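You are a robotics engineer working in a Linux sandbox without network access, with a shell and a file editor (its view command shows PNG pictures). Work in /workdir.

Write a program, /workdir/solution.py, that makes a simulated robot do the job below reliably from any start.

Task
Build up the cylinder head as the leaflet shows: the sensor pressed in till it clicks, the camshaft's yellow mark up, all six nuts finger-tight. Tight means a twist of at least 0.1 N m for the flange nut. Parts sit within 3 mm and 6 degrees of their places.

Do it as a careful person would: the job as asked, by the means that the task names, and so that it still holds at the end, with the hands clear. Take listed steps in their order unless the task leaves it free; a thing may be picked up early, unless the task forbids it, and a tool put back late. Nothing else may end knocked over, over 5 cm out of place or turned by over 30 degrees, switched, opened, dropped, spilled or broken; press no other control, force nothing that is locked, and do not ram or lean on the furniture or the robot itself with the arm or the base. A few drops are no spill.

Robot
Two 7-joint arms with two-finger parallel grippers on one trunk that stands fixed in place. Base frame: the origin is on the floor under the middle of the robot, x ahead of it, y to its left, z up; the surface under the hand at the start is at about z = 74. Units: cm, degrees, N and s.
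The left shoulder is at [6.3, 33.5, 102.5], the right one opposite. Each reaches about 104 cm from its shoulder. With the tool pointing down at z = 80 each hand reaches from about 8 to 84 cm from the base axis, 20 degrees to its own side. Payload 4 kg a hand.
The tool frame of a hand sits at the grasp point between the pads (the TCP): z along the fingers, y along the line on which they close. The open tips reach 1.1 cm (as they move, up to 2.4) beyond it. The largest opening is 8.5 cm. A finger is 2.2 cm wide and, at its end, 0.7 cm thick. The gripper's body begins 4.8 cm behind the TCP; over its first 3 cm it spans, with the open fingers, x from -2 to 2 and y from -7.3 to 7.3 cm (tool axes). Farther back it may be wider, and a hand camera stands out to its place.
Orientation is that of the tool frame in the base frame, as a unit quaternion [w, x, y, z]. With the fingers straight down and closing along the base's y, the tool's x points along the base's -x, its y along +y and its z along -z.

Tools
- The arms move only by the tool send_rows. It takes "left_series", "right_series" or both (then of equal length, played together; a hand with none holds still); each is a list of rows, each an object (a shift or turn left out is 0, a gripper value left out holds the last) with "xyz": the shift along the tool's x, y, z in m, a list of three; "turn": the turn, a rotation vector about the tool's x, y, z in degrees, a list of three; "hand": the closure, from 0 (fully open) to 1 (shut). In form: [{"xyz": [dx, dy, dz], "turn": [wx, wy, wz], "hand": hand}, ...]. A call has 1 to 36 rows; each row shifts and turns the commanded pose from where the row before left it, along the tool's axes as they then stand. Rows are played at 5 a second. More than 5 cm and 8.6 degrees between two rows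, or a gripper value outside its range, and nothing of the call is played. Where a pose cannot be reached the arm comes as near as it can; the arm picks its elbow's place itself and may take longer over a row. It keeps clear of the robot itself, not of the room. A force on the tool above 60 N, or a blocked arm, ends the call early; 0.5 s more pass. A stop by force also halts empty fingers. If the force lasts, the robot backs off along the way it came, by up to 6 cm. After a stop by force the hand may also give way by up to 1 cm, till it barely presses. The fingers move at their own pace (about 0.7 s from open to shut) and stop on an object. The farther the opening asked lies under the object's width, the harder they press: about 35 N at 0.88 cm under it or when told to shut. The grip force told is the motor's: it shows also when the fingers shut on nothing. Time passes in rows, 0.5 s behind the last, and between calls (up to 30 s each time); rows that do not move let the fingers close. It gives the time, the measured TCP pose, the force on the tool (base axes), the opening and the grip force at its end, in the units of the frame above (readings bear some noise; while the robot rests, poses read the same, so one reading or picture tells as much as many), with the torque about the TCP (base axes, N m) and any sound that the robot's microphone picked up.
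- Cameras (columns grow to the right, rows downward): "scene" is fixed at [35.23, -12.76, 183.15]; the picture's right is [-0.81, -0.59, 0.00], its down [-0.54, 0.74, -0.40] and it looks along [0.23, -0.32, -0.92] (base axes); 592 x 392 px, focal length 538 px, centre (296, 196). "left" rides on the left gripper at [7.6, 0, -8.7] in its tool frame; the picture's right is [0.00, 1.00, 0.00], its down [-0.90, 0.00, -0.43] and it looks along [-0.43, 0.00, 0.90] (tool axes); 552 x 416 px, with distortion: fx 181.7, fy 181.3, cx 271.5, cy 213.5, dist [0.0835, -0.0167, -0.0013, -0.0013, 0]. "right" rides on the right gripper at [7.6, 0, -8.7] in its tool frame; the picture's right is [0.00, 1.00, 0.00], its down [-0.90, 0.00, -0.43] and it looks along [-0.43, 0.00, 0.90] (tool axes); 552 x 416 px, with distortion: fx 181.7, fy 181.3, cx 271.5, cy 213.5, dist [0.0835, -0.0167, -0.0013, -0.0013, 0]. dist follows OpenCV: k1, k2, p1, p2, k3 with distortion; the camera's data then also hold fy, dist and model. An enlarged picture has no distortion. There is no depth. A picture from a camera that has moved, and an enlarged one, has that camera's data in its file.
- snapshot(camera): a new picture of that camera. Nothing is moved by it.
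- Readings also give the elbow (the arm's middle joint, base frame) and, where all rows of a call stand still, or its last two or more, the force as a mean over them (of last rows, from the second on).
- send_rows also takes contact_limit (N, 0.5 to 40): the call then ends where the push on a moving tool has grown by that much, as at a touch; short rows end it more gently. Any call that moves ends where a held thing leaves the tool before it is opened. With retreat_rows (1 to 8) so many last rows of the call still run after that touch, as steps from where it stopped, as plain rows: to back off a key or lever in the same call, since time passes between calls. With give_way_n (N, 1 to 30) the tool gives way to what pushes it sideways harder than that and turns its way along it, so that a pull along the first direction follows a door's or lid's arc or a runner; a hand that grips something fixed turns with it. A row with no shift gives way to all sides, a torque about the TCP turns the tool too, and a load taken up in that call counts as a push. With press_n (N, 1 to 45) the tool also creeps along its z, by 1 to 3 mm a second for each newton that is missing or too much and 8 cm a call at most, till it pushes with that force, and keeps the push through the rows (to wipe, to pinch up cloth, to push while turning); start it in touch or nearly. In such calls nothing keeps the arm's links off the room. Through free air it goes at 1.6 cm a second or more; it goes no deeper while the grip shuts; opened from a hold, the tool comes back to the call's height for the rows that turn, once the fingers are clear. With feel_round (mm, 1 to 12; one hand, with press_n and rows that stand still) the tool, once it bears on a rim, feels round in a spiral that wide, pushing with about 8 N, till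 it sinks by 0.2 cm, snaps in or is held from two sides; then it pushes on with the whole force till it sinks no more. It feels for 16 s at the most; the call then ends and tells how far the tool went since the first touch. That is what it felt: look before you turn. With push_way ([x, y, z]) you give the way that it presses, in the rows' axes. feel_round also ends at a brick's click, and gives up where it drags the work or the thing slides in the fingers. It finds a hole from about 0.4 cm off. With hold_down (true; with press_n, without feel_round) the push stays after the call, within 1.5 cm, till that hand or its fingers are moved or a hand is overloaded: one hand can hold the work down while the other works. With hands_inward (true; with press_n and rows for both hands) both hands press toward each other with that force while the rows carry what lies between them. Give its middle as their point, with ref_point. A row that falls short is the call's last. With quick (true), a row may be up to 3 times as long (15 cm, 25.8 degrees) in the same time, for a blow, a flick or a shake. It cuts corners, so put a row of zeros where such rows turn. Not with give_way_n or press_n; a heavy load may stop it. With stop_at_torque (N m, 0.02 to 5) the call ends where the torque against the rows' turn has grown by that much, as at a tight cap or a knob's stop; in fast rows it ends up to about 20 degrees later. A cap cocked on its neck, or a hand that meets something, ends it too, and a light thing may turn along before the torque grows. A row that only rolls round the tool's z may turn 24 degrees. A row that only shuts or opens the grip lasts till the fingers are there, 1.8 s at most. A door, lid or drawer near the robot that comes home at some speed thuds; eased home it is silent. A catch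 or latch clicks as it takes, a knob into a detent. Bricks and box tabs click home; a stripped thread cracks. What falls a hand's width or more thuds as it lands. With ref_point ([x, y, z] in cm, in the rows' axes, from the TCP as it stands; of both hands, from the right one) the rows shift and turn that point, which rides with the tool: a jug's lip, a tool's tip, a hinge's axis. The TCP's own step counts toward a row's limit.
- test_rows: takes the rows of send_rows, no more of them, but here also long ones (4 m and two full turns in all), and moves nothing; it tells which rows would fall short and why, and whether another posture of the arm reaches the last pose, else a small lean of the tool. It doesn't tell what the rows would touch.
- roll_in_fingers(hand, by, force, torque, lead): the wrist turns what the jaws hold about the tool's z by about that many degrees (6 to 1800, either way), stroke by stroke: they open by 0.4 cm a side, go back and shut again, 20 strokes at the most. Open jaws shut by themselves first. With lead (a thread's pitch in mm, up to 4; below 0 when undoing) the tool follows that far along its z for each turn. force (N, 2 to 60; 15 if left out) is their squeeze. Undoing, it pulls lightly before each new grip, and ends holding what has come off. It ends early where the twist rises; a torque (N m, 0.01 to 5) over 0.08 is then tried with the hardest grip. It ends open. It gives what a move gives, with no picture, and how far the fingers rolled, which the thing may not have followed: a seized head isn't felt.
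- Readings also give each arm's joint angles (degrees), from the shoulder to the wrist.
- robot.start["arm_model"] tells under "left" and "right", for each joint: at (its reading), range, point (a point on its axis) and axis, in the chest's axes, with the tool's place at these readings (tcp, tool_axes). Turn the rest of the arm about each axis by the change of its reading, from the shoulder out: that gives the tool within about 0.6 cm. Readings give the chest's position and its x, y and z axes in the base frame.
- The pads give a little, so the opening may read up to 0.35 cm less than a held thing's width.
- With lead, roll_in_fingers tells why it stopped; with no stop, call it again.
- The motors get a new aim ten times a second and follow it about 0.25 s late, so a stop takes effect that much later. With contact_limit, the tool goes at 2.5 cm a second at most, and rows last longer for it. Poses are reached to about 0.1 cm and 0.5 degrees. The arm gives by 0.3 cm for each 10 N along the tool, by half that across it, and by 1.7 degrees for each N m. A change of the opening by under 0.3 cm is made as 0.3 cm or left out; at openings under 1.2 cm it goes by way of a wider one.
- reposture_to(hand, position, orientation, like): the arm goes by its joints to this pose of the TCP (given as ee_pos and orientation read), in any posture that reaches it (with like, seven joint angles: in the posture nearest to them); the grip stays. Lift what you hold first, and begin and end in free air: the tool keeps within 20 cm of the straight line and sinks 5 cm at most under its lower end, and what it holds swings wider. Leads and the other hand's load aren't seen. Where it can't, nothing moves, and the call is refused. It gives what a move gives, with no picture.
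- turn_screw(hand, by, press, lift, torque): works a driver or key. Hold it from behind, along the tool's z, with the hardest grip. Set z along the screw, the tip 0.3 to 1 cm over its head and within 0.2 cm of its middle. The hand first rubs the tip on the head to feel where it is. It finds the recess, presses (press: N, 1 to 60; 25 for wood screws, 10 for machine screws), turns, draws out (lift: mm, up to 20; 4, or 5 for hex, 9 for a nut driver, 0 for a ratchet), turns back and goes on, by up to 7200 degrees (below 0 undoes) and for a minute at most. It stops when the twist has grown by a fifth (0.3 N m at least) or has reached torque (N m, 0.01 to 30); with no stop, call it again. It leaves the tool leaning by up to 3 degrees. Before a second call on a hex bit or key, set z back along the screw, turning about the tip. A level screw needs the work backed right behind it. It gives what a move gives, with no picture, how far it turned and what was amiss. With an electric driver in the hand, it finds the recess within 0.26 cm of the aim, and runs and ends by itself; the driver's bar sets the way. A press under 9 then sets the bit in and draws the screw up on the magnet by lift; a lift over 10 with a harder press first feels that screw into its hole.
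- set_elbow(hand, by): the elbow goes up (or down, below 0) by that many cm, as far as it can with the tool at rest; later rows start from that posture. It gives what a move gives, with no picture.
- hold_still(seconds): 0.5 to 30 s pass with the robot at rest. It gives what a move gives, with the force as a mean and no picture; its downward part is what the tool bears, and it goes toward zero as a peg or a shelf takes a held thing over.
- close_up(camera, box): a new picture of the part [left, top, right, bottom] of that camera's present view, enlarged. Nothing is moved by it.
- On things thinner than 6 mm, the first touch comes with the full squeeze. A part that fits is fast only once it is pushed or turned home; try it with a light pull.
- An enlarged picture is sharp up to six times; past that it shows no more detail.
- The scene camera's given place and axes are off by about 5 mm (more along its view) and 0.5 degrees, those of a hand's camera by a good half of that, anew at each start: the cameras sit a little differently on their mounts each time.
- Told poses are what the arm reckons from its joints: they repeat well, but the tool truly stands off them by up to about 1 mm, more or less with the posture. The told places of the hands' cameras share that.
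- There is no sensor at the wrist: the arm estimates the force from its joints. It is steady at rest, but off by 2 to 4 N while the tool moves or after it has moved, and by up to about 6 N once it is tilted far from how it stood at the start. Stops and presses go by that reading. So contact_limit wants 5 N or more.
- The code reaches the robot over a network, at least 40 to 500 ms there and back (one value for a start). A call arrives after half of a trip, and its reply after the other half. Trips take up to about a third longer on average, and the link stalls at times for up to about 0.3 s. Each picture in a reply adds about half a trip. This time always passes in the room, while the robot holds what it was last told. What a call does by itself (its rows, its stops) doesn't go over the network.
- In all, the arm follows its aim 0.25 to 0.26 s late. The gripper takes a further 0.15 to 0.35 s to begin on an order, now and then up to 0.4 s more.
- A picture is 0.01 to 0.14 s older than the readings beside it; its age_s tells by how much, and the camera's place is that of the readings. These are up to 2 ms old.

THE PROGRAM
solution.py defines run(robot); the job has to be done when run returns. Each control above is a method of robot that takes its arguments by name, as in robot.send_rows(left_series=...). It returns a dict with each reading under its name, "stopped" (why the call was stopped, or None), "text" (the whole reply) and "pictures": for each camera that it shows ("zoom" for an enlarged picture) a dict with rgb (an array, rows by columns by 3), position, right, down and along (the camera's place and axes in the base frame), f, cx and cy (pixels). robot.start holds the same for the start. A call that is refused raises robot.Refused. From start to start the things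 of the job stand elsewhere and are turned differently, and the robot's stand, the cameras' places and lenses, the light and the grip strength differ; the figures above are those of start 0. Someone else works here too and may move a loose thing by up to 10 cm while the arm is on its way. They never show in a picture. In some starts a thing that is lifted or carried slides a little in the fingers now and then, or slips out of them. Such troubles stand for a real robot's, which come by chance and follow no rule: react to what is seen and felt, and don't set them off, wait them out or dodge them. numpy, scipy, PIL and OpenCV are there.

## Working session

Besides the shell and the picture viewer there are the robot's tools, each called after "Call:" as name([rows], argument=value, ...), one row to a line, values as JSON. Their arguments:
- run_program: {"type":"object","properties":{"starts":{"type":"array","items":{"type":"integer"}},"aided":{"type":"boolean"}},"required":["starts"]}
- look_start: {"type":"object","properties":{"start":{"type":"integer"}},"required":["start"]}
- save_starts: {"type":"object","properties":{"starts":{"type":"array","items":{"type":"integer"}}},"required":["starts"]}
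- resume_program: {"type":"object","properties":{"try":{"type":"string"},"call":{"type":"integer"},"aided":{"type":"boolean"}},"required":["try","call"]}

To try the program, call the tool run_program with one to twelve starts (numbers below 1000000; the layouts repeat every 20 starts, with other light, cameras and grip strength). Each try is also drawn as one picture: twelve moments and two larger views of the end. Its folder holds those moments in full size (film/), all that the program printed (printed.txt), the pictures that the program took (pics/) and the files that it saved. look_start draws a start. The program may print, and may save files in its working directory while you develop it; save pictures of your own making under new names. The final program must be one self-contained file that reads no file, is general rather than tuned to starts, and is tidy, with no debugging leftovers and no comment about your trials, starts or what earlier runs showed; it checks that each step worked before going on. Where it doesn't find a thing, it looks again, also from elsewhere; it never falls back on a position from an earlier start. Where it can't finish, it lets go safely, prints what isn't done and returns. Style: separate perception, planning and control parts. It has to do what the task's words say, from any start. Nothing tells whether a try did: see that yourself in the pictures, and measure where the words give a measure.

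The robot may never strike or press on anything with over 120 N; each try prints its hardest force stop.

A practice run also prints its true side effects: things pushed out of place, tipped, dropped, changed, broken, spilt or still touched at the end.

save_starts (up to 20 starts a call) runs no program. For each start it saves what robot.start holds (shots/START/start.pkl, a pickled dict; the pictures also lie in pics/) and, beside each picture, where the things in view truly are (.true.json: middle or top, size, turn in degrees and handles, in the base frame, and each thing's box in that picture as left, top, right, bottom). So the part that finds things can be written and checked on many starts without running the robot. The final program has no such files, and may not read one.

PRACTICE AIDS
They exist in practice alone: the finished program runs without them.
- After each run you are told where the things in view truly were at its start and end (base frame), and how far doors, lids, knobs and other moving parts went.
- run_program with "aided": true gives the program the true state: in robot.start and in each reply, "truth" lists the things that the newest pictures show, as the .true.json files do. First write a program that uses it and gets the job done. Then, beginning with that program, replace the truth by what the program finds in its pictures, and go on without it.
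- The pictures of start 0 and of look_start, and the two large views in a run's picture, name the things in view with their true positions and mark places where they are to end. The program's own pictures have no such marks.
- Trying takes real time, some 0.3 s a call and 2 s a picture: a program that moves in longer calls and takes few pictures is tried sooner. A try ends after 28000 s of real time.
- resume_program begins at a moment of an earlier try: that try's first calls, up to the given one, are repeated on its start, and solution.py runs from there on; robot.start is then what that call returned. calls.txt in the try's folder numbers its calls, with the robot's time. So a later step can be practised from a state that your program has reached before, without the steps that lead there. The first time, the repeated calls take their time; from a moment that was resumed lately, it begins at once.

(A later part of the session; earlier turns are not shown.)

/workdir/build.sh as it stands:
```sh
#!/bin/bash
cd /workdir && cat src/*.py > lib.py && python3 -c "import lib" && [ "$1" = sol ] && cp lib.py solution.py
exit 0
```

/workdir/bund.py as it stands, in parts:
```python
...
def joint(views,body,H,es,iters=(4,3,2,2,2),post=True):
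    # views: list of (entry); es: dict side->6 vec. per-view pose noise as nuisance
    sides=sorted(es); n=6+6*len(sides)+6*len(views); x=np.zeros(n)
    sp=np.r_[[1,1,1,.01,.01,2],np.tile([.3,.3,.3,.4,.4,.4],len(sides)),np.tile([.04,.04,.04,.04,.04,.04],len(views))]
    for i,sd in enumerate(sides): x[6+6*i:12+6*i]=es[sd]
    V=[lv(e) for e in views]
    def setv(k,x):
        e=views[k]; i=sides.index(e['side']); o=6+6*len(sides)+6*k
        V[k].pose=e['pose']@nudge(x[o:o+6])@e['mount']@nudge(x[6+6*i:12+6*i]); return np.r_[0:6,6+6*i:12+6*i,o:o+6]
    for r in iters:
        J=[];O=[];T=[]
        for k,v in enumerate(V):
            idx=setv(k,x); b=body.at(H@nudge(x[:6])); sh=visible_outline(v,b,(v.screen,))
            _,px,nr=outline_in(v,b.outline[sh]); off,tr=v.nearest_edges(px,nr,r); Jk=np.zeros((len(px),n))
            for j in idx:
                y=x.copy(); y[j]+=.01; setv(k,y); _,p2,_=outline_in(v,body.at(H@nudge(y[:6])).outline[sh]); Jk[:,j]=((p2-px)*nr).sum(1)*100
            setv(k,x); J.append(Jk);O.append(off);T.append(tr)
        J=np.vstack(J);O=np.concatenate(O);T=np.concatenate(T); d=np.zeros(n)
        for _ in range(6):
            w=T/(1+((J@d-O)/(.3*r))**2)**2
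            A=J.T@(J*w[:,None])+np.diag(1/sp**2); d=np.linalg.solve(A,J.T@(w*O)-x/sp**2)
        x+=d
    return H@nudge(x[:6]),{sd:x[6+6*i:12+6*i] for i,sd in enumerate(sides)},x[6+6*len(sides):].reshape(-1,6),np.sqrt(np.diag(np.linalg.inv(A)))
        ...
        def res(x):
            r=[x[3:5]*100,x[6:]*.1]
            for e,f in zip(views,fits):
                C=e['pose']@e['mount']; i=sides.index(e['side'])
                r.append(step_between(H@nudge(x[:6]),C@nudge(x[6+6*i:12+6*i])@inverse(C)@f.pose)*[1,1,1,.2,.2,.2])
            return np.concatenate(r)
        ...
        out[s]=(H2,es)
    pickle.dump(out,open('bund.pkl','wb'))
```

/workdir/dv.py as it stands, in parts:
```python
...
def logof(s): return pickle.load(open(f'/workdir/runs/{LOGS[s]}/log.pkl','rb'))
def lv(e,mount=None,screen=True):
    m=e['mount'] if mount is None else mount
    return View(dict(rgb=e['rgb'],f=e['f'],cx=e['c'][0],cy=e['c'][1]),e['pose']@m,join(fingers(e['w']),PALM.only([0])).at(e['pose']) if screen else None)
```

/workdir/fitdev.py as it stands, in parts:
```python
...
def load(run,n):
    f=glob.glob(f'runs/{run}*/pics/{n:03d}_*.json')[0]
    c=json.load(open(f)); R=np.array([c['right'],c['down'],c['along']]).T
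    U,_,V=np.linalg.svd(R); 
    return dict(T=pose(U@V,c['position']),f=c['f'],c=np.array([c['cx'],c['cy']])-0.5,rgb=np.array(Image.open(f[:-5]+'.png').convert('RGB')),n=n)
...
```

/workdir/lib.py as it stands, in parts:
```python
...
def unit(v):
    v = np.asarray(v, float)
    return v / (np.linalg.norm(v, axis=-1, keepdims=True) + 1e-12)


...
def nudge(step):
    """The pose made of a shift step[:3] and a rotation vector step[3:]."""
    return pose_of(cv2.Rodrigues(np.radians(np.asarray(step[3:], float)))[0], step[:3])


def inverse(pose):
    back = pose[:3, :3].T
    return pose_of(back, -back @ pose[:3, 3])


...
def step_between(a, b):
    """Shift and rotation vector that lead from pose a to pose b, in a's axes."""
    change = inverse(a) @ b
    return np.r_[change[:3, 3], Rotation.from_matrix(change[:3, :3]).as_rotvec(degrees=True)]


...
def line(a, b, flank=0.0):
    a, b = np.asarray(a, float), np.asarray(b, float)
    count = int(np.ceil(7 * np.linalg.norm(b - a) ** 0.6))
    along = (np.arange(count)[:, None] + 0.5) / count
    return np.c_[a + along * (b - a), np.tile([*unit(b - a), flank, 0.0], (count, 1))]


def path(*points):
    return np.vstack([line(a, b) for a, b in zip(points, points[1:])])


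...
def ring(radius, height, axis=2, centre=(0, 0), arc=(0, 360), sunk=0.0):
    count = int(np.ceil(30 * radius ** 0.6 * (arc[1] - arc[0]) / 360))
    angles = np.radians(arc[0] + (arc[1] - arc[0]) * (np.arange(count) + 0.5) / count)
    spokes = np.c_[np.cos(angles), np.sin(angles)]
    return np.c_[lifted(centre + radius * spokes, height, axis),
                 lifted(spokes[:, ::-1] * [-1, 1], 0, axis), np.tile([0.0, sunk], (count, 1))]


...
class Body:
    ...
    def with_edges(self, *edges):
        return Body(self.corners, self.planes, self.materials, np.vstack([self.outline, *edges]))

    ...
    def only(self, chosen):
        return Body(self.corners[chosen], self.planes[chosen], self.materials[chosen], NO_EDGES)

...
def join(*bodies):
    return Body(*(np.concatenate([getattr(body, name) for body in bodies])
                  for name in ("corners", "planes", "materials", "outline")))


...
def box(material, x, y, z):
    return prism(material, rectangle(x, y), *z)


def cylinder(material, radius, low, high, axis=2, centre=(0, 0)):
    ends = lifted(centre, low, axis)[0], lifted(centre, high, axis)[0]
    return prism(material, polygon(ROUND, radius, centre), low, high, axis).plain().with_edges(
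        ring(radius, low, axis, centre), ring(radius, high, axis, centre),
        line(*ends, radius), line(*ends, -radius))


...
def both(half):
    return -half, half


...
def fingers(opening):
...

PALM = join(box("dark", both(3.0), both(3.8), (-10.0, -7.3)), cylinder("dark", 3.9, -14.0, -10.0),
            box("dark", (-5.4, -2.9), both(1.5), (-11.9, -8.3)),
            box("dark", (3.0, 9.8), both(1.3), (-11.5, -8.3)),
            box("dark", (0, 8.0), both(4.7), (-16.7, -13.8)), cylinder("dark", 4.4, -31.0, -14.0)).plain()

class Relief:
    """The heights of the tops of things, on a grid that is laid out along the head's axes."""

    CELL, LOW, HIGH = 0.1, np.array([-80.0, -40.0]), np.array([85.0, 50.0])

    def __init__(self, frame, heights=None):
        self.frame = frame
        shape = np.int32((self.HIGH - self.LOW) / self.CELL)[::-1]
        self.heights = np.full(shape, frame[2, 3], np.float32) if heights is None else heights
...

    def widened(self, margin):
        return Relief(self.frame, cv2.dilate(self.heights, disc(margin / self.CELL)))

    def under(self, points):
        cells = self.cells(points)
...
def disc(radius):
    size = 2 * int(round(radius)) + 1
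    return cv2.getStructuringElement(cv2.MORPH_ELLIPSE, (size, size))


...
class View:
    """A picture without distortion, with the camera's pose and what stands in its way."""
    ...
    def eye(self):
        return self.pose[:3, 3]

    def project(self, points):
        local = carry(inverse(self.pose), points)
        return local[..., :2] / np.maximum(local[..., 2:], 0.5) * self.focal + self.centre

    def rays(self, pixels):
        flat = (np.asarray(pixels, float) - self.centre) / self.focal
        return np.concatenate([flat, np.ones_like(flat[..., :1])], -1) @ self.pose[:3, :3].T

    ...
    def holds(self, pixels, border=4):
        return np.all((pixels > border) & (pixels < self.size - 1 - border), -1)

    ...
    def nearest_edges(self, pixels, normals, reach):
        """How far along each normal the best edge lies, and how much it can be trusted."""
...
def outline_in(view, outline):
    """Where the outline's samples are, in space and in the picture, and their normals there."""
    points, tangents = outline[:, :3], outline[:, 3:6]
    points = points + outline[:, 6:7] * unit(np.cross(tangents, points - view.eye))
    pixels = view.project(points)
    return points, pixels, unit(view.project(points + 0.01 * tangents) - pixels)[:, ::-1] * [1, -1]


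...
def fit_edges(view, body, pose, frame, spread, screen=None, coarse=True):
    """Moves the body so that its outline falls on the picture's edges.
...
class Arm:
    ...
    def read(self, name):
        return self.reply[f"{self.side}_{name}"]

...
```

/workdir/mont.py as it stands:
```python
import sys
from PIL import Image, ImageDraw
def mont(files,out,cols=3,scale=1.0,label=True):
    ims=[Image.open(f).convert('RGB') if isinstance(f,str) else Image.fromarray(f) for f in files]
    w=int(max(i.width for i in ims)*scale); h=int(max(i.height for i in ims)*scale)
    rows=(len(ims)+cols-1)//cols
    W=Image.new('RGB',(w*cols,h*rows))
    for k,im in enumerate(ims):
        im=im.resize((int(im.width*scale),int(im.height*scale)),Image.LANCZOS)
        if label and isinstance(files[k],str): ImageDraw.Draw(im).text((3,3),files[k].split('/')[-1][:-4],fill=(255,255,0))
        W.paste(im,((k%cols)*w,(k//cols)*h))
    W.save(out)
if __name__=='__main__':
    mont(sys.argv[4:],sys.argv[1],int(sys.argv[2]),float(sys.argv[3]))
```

```bash
cd /workdir && export OMP_NUM_THREADS=1 OPENBLAS_NUM_THREADS=1 && sed -i 's/sp=np.r_\[\[1,1,1,.01,.01,2\]/sp=np.r_[[1,1,.005,.01,.01,2]/; s/r=\[x\[3:5\]\*100,/r=[(H[2,3]+x[2:3]-74)*100,x[3:5]*100,/' bund.py && python3 bund.py | grep -v "^[0-9]" | cut -c1-75 | grep -v sd && cat > t2.py <<'E'
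from dv import *
B=pickle.load(open('bund.pkl','rb'))
e1=[e for e in logof(3) if e['tag']=='fingers'][2]; v1=lv(e1,e1['mount']@nudge(eR)); v1.pose=e1['mount']@nudge(eR)
e2=[e for e in logof(37) if e['tag']=='fingers'][3]; v2=lv(e2); v2.pose=e2['mount']@nudge(B[37][1]['left'])
def onx(v,p,x):
    r=v.rays(np.array(p)/2-.25); return (v.eye+r*(x-v.eye[0])/r[0]).round(2)
for p,q in (((247,317),(248,1146)),((280,316),(279,1146)),((186,506),(166,1322)),((147,505),(127,1320))): print(onx(v1,p,1.1),onx(v2,np.subtract(q,(0,834)),1.1))
for p,q in (((388,676),(368,1540)),((490,675),(485,1538)),((555,697),(558,1563)),((722,675),(749,1539)),((381,717),(360,1588)),((153,733),(105,1604))):
    print([(onx(v1,p,x),onx(v2,np.subtract(q,(0,834)),x)) for x in (2,3)])
E
python3 t2.py | sed 's/array//g'
```

```text
  head [ 54.76 -45.56  74.  ] -134.91 scene err [ 0.5 -0.3  0.1  0.   0.  -
   left [ 0.216  0.058  0.027  0.028  0.201 -0.272] mount [ 0.02 -0.02 -0.0
   right [ 0.128 -0.123 -0.347  0.289  0.085 -0.165] mount [-0.06 -0.02  0.
  head [42.07 51.27 74.  ] -45.18 scene err [ 0.2 -1.3 -0.  -0.  -0.  -0. ]
   left [-0.001  0.032 -0.014  0.226  0.029  0.117] mount [ 0.03  0.03 -0.0
   right [ 0.125  0.159 -0.099  0.045 -0.152  0.055] mount [-0.06  0.01  0.
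  head [66.    6.41 74.  ] -90.0 scene err [ 0.8  1.1 -0.   0.   0.   0.5] 
   left [-0.291 -0.487  0.722  0.464 -0.141 -0.008] mount [ 0.04  0.01 -0. 
   right [ 0.222  0.192  0.31  -0.214 -0.016 -0.049] mount [-0.04 -0.01  0.
  head [65.97  1.46 74.  ] -89.87 scene err [ 0.6  0.3 -0.1  0.  -0.   0.5]
   left [-0.009  0.362 -0.29  -0.165  0.31   0.119] mount [-0.    0.02  0.0
   right [ 0.106 -0.005  0.126 -0.048 -0.087 -0.051] mount [-0.09  0.    0.
  head [66.   16.48 74.  ] -89.84 scene err [ 0.6  0.6 -0.4  0.  -0.  -0.1]
   left [-0.097  0.199  0.375  0.047  0.032 -0.292] mount [ 0.01  0.03 -0. 
   right [-0.063  0.124  0.58   0.072 -0.056 -0.282] mount [-0.05 -0.03  0.
  head [65.97 -3.54 74.  ] -90.35 scene err [ 0.  -0.5  0.2  0.   0.   0.4]
   left [ 0.076  0.071 -0.025  0.284 -0.325  0.236] mount [ 0.06  0.01 -0. 
   right [-0.222  0.429  0.162  0.023 -0.043  0.226] mount [-0.08 -0.09  0.
  head [49.18 44.21 74.  ] -45.14 scene err [ 0.4 -0.1  0.1  0.   0.   0.2]
   left [-0.061  0.069 -0.209  0.046 -0.23  -0.191] mount [-0.02  0.01 -0.0
   right [-0.28  -0.131 -0.233  0.06   0.2    0.187] mount [-0.07  0.    0.
[ 1.1  -4.87  0.83] [ 1.1  -4.61  0.69]
[ 1.1  -4.35  0.86] [ 1.1  -4.15  0.69]
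[ 1.1  -4.2  -2.93] [ 1.1  -4.23 -2.66]
[ 1.1  -4.66 -2.91] [ 1.1  -4.66 -2.64]
[(([ 2.  , -1.33, -5.41]), ([ 2.  , -1.33, -5.41])), (([ 3.  , -1.11, -6.02]), ([ 3.  , -1.09, -5.98]))]
[(([ 2.  , -0.52, -5.41]), ([ 2.  , -0.53, -5.39])), (([ 3.  , -0.45, -6.02]), ([ 3.  , -0.44, -5.97]))]
[(([ 2.  , -0.01, -5.58]), ([ 2.  , -0.02, -5.55])), (([ 3.  , -0.02, -6.16]), ([ 3.  , -0.04, -6.1 ]))]
[(([ 2.  ,  1.31, -5.42]), ([ 2.  ,  1.29, -5.39])), (([ 3.  ,  1.08, -6.03]), ([ 3.  ,  1.03, -5.97]))]
[(([ 2.  , -1.32, -5.71]), ([ 2.  , -1.31, -5.7 ])), (([ 3.  , -1.11, -6.27]), ([ 3.  , -1.08, -6.23]))]
[(([ 2.  , -2.99, -5.81]), ([ 2.  , -2.92, -5.8 ])), (([ 3.  , -2.49, -6.36]), ([ 3.  , -2.38, -6.3 ]))]
```

```bash
cd /workdir && cat > t2.py <<'E'
from dv import *
B=pickle.load(open('bund.pkl','rb'))
I=[]
for s in (37,20,36,26,38,27):
  for sd in ('left','right'):
    E=[e for e in logof(s) if e['tag']=='fingers' and e['side']==sd]
    for e in (E[0],E[-1]):
        v=lv(e); v.pose=e['mount']@nudge(B[s][1][sd])
        # rectify on the plane x=1.1
        yy,zz=np.meshgrid(np.arange(-5.6,-3.4,.02),np.arange(1.6,-3.4,-.02))
        px=v.project(np.dstack([np.full_like(yy,1.1),yy,zz]))
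        im=cv2.remap((255*(v.rgb/255.)**.5).astype(np.uint8),np.float32(px),None,cv2.INTER_CUBIC)
        for y in(-4.26,-4.96): im[::4,int((y+5.6)/.02)]=(0,255,0)
        for z in(1.1,-2.65): im[int((1.6-z)/.02),::4]=(0,255,0)
        cv2.putText(im,f"{s}{sd[0]} {e['w']:.2f}",(2,12),0,.4,(255,255,0)); I.append(im)
mont(I,'v/a.png',12,1)
E
python3 t2.py
```

```text
(no output)
```

View /workdir/v/a.png

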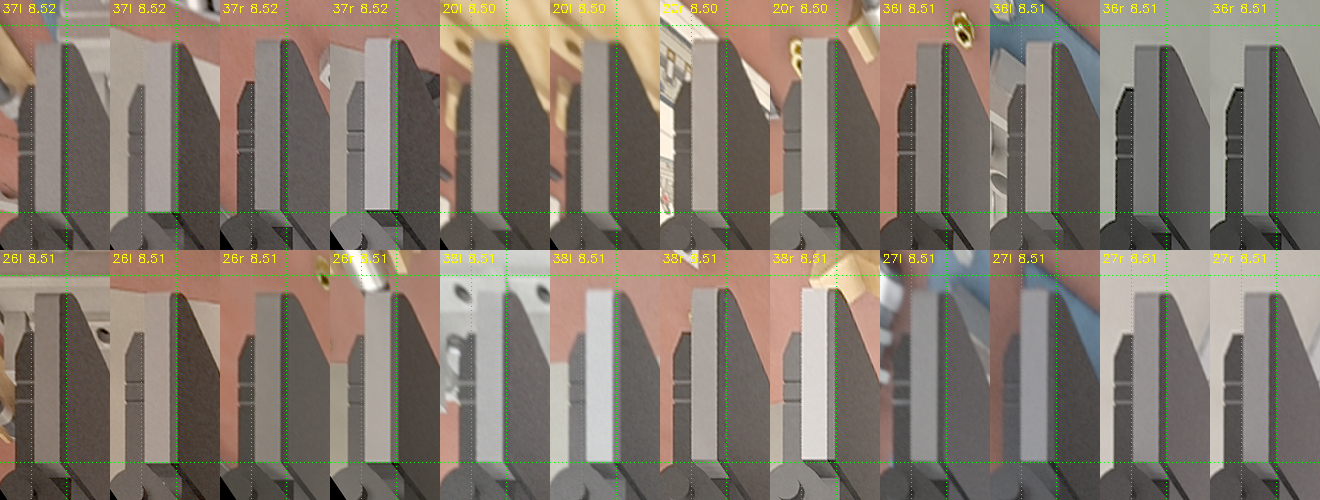

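```bash
cd /workdir && export OMP_NUM_THREADS=1 OPENBLAS_NUM_THREADS=1 && cat > fitfing.py <<'E'
from dv import *
B=pickle.load(open('bund.pkl','rb'))
P=dict(xn=1.1,yo=4.9,yi=4.4,zt=.78,zr=-2.65,xf=-1.1,y0=4.26,zt2=1.1,xp=2.0,zp=-5.41,ya=1.32,yb=.53,zv=-5.57,xh=1.95,yh=2.98,zh=-5.78,rh=.125)
names=list(P)
def marks(p):
    g=dict(zip(names,p)); globals().update(g); o=[]
    for s in(1,-1):
        M=np.array([1,s,1])
        L=lambda a,b: np.c_[np.linspace(np.multiply(a,M),np.multiply(b,M),b[3] if 0 else 12),np.tile([*unit(np.multiply(np.subtract(b,a),M)),0,0],(12,1))]
        o+=[L((xn,yo,-2.5),(xn,yo,.5)),L((xn,yi,-2.5),(xn,yi,.5)),L((xn,yi+.07,zt),(xn,yo-.07,zt))[::2],L((xn,yi+.07,zr),(xn,yo-.07,zr))[::2],
            L((xf,y0,-2.4),(xf,y0,.5)),L((-.7,y0,zt2),(.7,y0,zt2)),L((xp,yb+.05,zp),(xp,ya-.05,zp)),
            L((xp,yb*.1,zv+.1*(zp-zv)),(xp,yb*.9,zv+.9*(zp-zv)))[::2],L((xp,ya,zp-.04),(xp,ya,zp-.24))[::3]]
        a=np.arange(10)*np.pi/5; o.append(np.c_[np.full(10,xh),s*yh+rh*np.cos(a),zh+rh*np.sin(a),np.zeros(10),-np.sin(a),np.cos(a),np.zeros((10,2))])
    return np.vstack(o),np.concatenate([np.full(len(k),i%10) for i,k in enumerate(o)])
cams=[(s,sd) for s in B for sd in('left','right')]
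E=[(i,e) for i,(s,sd) in enumerate(cams) for e in logof(s) if e['tag']=='fingers' and e['side']==sd]
V=[lv(e) for _,e in E]; n0=len(P); x=np.r_[list(P.values()),np.concatenate([B[s][1][sd] for s,sd in cams])]; x0=x.copy()
sp=np.r_[np.full(n0,.2),np.tile([.03,.04,.06,.04,.05,.1],len(cams))]
def proj(k,x,o=None):
    i,e=E[k]; V[k].pose=e['mount']@nudge(x[n0+6*i:n0+6*i+6]); return outline_in(V[k],marks(x[:n0])[0] if o is None else o)
for r in(4,3,2,2,2):
    J=[];O=[];T=[];Os=[marks(x[:n0]+.003*np.eye(n0)[j])[0] for j in range(n0)]; o0,ids=marks(x[:n0])
    for k,v in enumerate(V):
        _,px,nr=proj(k,x,o0); off,tr=v.nearest_edges(px,nr,r); tr*=v.holds(px); Jk=np.zeros((len(px),len(x)))
        for j in range(n0): Jk[:,j]=((proj(k,x,Os[j])[1]-px)*nr).sum(1)/.003
        for j in n0+6*E[k][0]+np.arange(6): y=x.copy(); y[j]+=.003; Jk[:,j]=((proj(k,y,o0)[1]-px)*nr).sum(1)/.003
        J.append(Jk);O.append(off);T.append(tr)
    J=np.vstack(J);O=np.concatenate(O);T=np.concatenate(T); d=np.zeros(len(x))
    for _ in range(6):
        w=T/(1+((J@d-O)/(.4*r))**2)**2; d=np.linalg.solve(J.T@(J*w[:,None])+np.diag(1/sp**2),J.T@(w*O)-(x-x0)/sp**2)
    x+=d
print({k:round(float(v),3) for k,v in zip(names,x)})
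res=(J@d-O); ids=np.tile(ids,len(V))
for i in range(10): m=(ids==i)&(T>.1); print(i,round(m.sum()/(ids==i).sum(),2),np.median(np.abs(res[m])).round(2),end=' | ')
D=(x-x0)[n0:].reshape(-1,6); print('\nfinger-bundle sd',D.std(0).round(3),'mean',D.mean(0).round(3))
pickle.dump((dict(zip(names,x)),{c:x[n0+6*i:n0+6*i+6] for i,c in enumerate(cams)}),open('fing.pkl','wb'))
I=[]
for k in(1,7,12,20):
    _,px,_=proj(k,x,o0); im=cv2.resize((255*(V[k].rgb/255.)**.45).astype(np.uint8),None,fx=1.5,fy=1.5,interpolation=cv2.INTER_CUBIC)
    for u in px: cv2.circle(im,tuple((((u+.5)*1.5-.5)*16).astype(int)),10,(0,255,0),-1,cv2.LINE_AA,4)
    I.append(im[200:])
mont(I,'v/a.png',2,1)
E
time python3 fitfing.py
```

```text
{'xn': 1.236, 'yo': 4.827, 'yi': 4.323, 'zt': 0.588, 'zr': -2.758, 'xf': -0.949, 'y0': 4.199, 'zt2': 0.955, 'xp': 1.241, 'zp': -4.963, 'ya': 1.49, 'yb': 0.762, 'zv': -5.168, 'xh': 1.869, 'yh': 2.991, 'zh': -5.75, 'rh': 0.114}
0 0.99 0.12 | 1 1.0 0.11 | 2 0.97 0.22 | 3 1.0 0.11 | 4 0.97 0.12 | 5 0.99 0.12 | 6 0.9 0.09 | 7 0.9 0.1 | 8 0.91 0.19 | 9 0.88 0.22 | 
finger-bundle sd [0.031 0.021 0.029 0.028 0.057 0.131] mean [ 0.006 -0.001 -0.004  0.003 -0.001 -0.02 ]
real	0m3.389s
user	0m2.725s
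sys	0m0.352s
```

View /workdir/v/a.png

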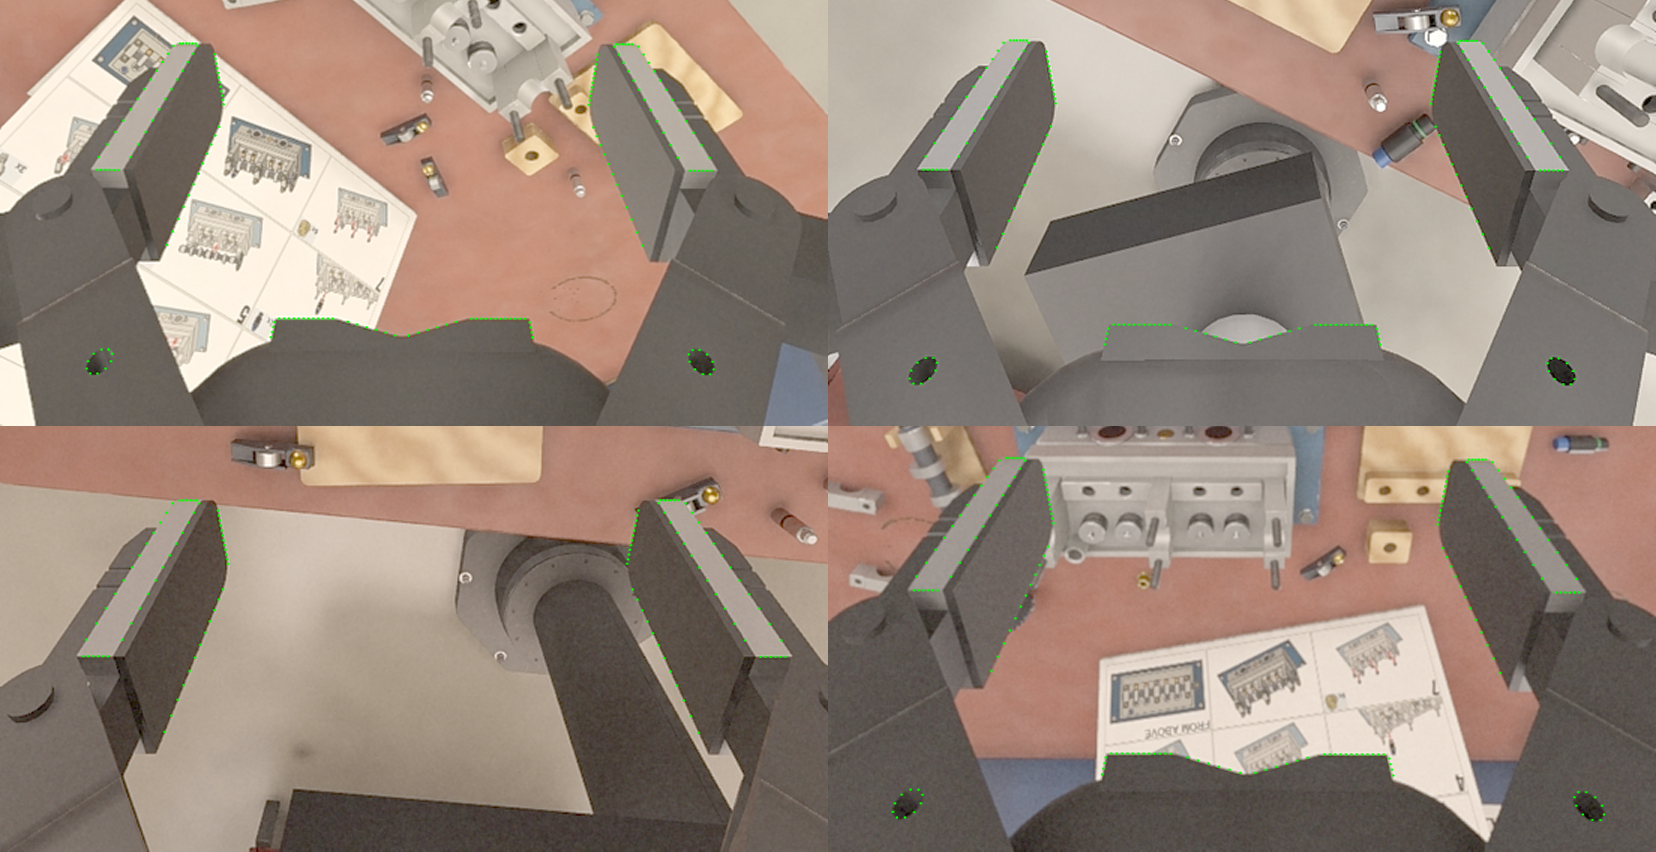

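```bash
cd /workdir && export OMP_NUM_THREADS=1 OPENBLAS_NUM_THREADS=1 && python3 - <<'E'
s=open('fitfing.py').read()
s=s.replace("sp=np.r_[np.full(n0,.2),","sp=np.r_[[.001 if k in('xn','xf') else 2 for k in names],").replace("xp=2.0,zp=-5.41,ya=1.32,yb=.53,zv=-5.57","xp=1.24,zp=-4.963,ya=1.49,yb=.76,zv=-5.168")
open('fitfing.py','w').write(s)
E
python3 fitfing.py; python3 - <<'E'
import pickle
for s in (3,5): 
    d=pickle.load(open(f'/workdir/shots/{s}/start.pkl','rb')); print(d['left_orientation'],d['right_orientation'],d['left_ee_pos'])
E
```

```text
{'xn': 1.1, 'yo': 4.929, 'yi': 4.415, 'zt': 0.785, 'zr': -2.631, 'xf': -1.1, 'y0': 4.272, 'zt2': 1.126, 'xp': 1.052, 'zp': -4.851, 'ya': 1.533, 'yb': 0.786, 'zv': -5.062, 'xh': 1.716, 'yh': 3.07, 'zh': -5.671, 'rh': 0.117}
0 1.0 0.12 | 1 1.0 0.1 | 2 0.98 0.23 | 3 1.0 0.11 | 4 0.96 0.13 | 5 1.0 0.1 | 6 0.9 0.09 | 7 0.9 0.1 | 8 0.91 0.18 | 9 0.88 0.22 | 
finger-bundle sd [0.03  0.022 0.027 0.027 0.056 0.131] mean [ 0.005 -0.    -0.     0.001 -0.001 -0.02 ]
[0.0, 0.001, 1.0, 0.0] [0.001, -0.001, 1.0, 0.0] [43.06, 16.08, 106.18]
[0.0, 0.0, 1.0, 0.0] [0.0, -0.001, 1.0, 0.0] [38.68, 57.19, 112.65]
```

```bash
cd /workdir && export OMP_NUM_THREADS=1 OPENBLAS_NUM_THREADS=1
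python3 - <<'E'
s=open('src/10_models.py').read()
old=s[s.index('PALM = join('):s.index('class Relief')]
new='''PALM = join(box("dark", both(1.1), both(1.55), (-5.7, -4.8)), box("dark", both(2.0), both(2.6), (-7.3, -5.65)))
WRIST = join(box("dark", both(3.0), both(3.8), (-10.0, -7.3)), cylinder("dark", 3.9, -14.0, -10.0),
             box("dark", (-5.4, -2.9), both(1.5), (-11.9, -8.3)),
             box("dark", (3.0, 9.8), both(1.3), (-11.5, -8.3)),
             box("dark", (0, 8.0), both(4.7), (-16.7, -13.8)), cylinder("dark", 4.4, -24.0, -14.0),
             cylinder("dark", 6.0, -37.0, -24.0))


def gripper_marks():
    """The edges of the wide open gripper that its own camera sees."""
    half = np.vstack([
        line((1.1, 4.929, -2.5), (1.1, 4.929, 0.5)), line((1.1, 4.415, -2.5), (1.1, 4.415, 0.5)),
        line((1.1, 4.48, 0.785), (1.1, 4.86, 0.785)), line((1.1, 4.48, -2.631), (1.1, 4.86, -2.631)),
        line((-1.1, 4.272, -2.4), (-1.1, 4.272, 0.5)), line((-0.7, 4.272, 1.126), (0.7, 4.272, 1.126)),
        path((1.052, 0, -5.062), (1.052, 0.786, -4.851), (1.052, 1.533, -4.851), (1.052, 1.533, -5.1)),
        ring(0.117, 1.716, 0, (3.07, -5.671))])
    return PALM.only([]).with_edges(half, half * [1, -1, 1, 1, -1, 1, 1, 1])


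'''
s=s.replace(old,new)
s=s.replace('''    def widened(self, margin):
        return Relief(self.frame, cv2.dilate(self.heights, disc(margin / self.CELL)))
''','''    def widened(self, margin):
        change = cv2.dilate if margin > 0 else cv2.erode
        return Relief(self.frame, change(self.heights, disc(abs(margin) / self.CELL)))
''')
open('src/10_models.py','w').write(s)

s=open('src/20_pictures.py').read()
s+='''

def true_mount(picture, mount):
    """The camera's pose on the tool, from a picture of the open fingers; None if they are not made out."""
    marks = gripper_marks()
    for size in (1.0, 0.4):
        fit = fit_edges(View(picture, mount), marks, np.eye(4), mount, size * np.array([0.3] * 3 + [0.5] * 3))
        mount = inverse(fit.pose) @ mount
    return mount if fit.support > 0.6 else None
'''
open('src/20_pictures.py','w').write(s)
s=open('dv.py').read().replace("join(fingers(e['w']),PALM.only([0]))","join(fingers(e['w']),PALM)")
s+='''
def pe(e): return dict(rgb=e['rgb'],f=e['f'],cx=e['c'][0],cy=e['c'][1])
'''
open('dv.py','w').write(s)
E
./build.sh; cat > t2.py <<'E'
from dv import *
import lib
F=pickle.load(open('fing.pkl','rb'))[1]
o=lib.fit_edges
def spy(*a,**k):
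    global sup; f=o(*a,**k); sup=f.support; return f
lib.fit_edges=spy; D=[]
for (s,sd),e0 in F.items():
    for e in logof(s):
        if e['tag']=='fingers' and e['side']==sd:
            t=time.time(); m=true_mount(pe(e),e['mount'])
            d=step_between(e['mount']@nudge(e0),m) if m is not None else np.full(6,9); D.append(d)
            if np.abs(d[:3]).max()>.02 or np.abs(d[3:]).max()>.12 or sup<.75: print(s,sd,d.round(2),round(sup,2),round(time.time()-t,2))
print(np.median(np.abs(D),0).round(3),len(D))
E
python3 t2.py
```

```text
20 left [-0.02 -0.01  0.   -0.1   0.1  -0.06] 1.0 0.17
20 right [ 0.   -0.03  0.01 -0.19  0.01  0.04] 1.0 0.16
36 left [ 0.01  0.03 -0.    0.17 -0.04  0.02] 1.0 0.16
36 left [-0.01  0.02 -0.    0.12  0.02 -0.03] 1.0 0.17
36 right [-0.01  0.02  0.    0.15  0.02 -0.1 ] 1.0 0.17
26 left [-0.02 -0.03  0.01 -0.18  0.07 -0.03] 1.0 0.17
26 left [-0.03 -0.03  0.01 -0.17  0.12 -0.03] 1.0 0.16
26 left [-0.01 -0.03  0.01 -0.21  0.06  0.02] 1.0 0.16
32 left [ 0.02 -0.02  0.   -0.11 -0.07  0.15] 1.0 0.17
32 left [ 0.01 -0.04  0.   -0.25 -0.05  0.05] 1.0 0.17
32 right [ 0.03 -0.03  0.01 -0.2  -0.09  0.11] 1.0 0.16
32 right [ 0.02 -0.01  0.   -0.05 -0.09  0.08] 1.0 0.16
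37 left [ 0.02 -0.01  0.   -0.04 -0.13  0.08] 1.0 0.16
38 left [-0.03 -0.01  0.   -0.04  0.13 -0.08] 1.0 0.15
38 left [-0.04 -0.01 -0.   -0.05  0.16 -0.17] 1.0 0.15
38 left [-0.04 -0.01 -0.   -0.08  0.16 -0.14] 1.0 0.16
27 left [ 0.    0.02 -0.    0.16 -0.01  0.  ] 1.0 0.16
27 left [-0.    0.03 -0.01  0.17  0.01 -0.02] 0.98 0.16
27 right [-0.    0.02 -0.    0.15  0.01 -0.04] 1.0 0.17
[0.01  0.015 0.002 0.101 0.045 0.045] 35
```

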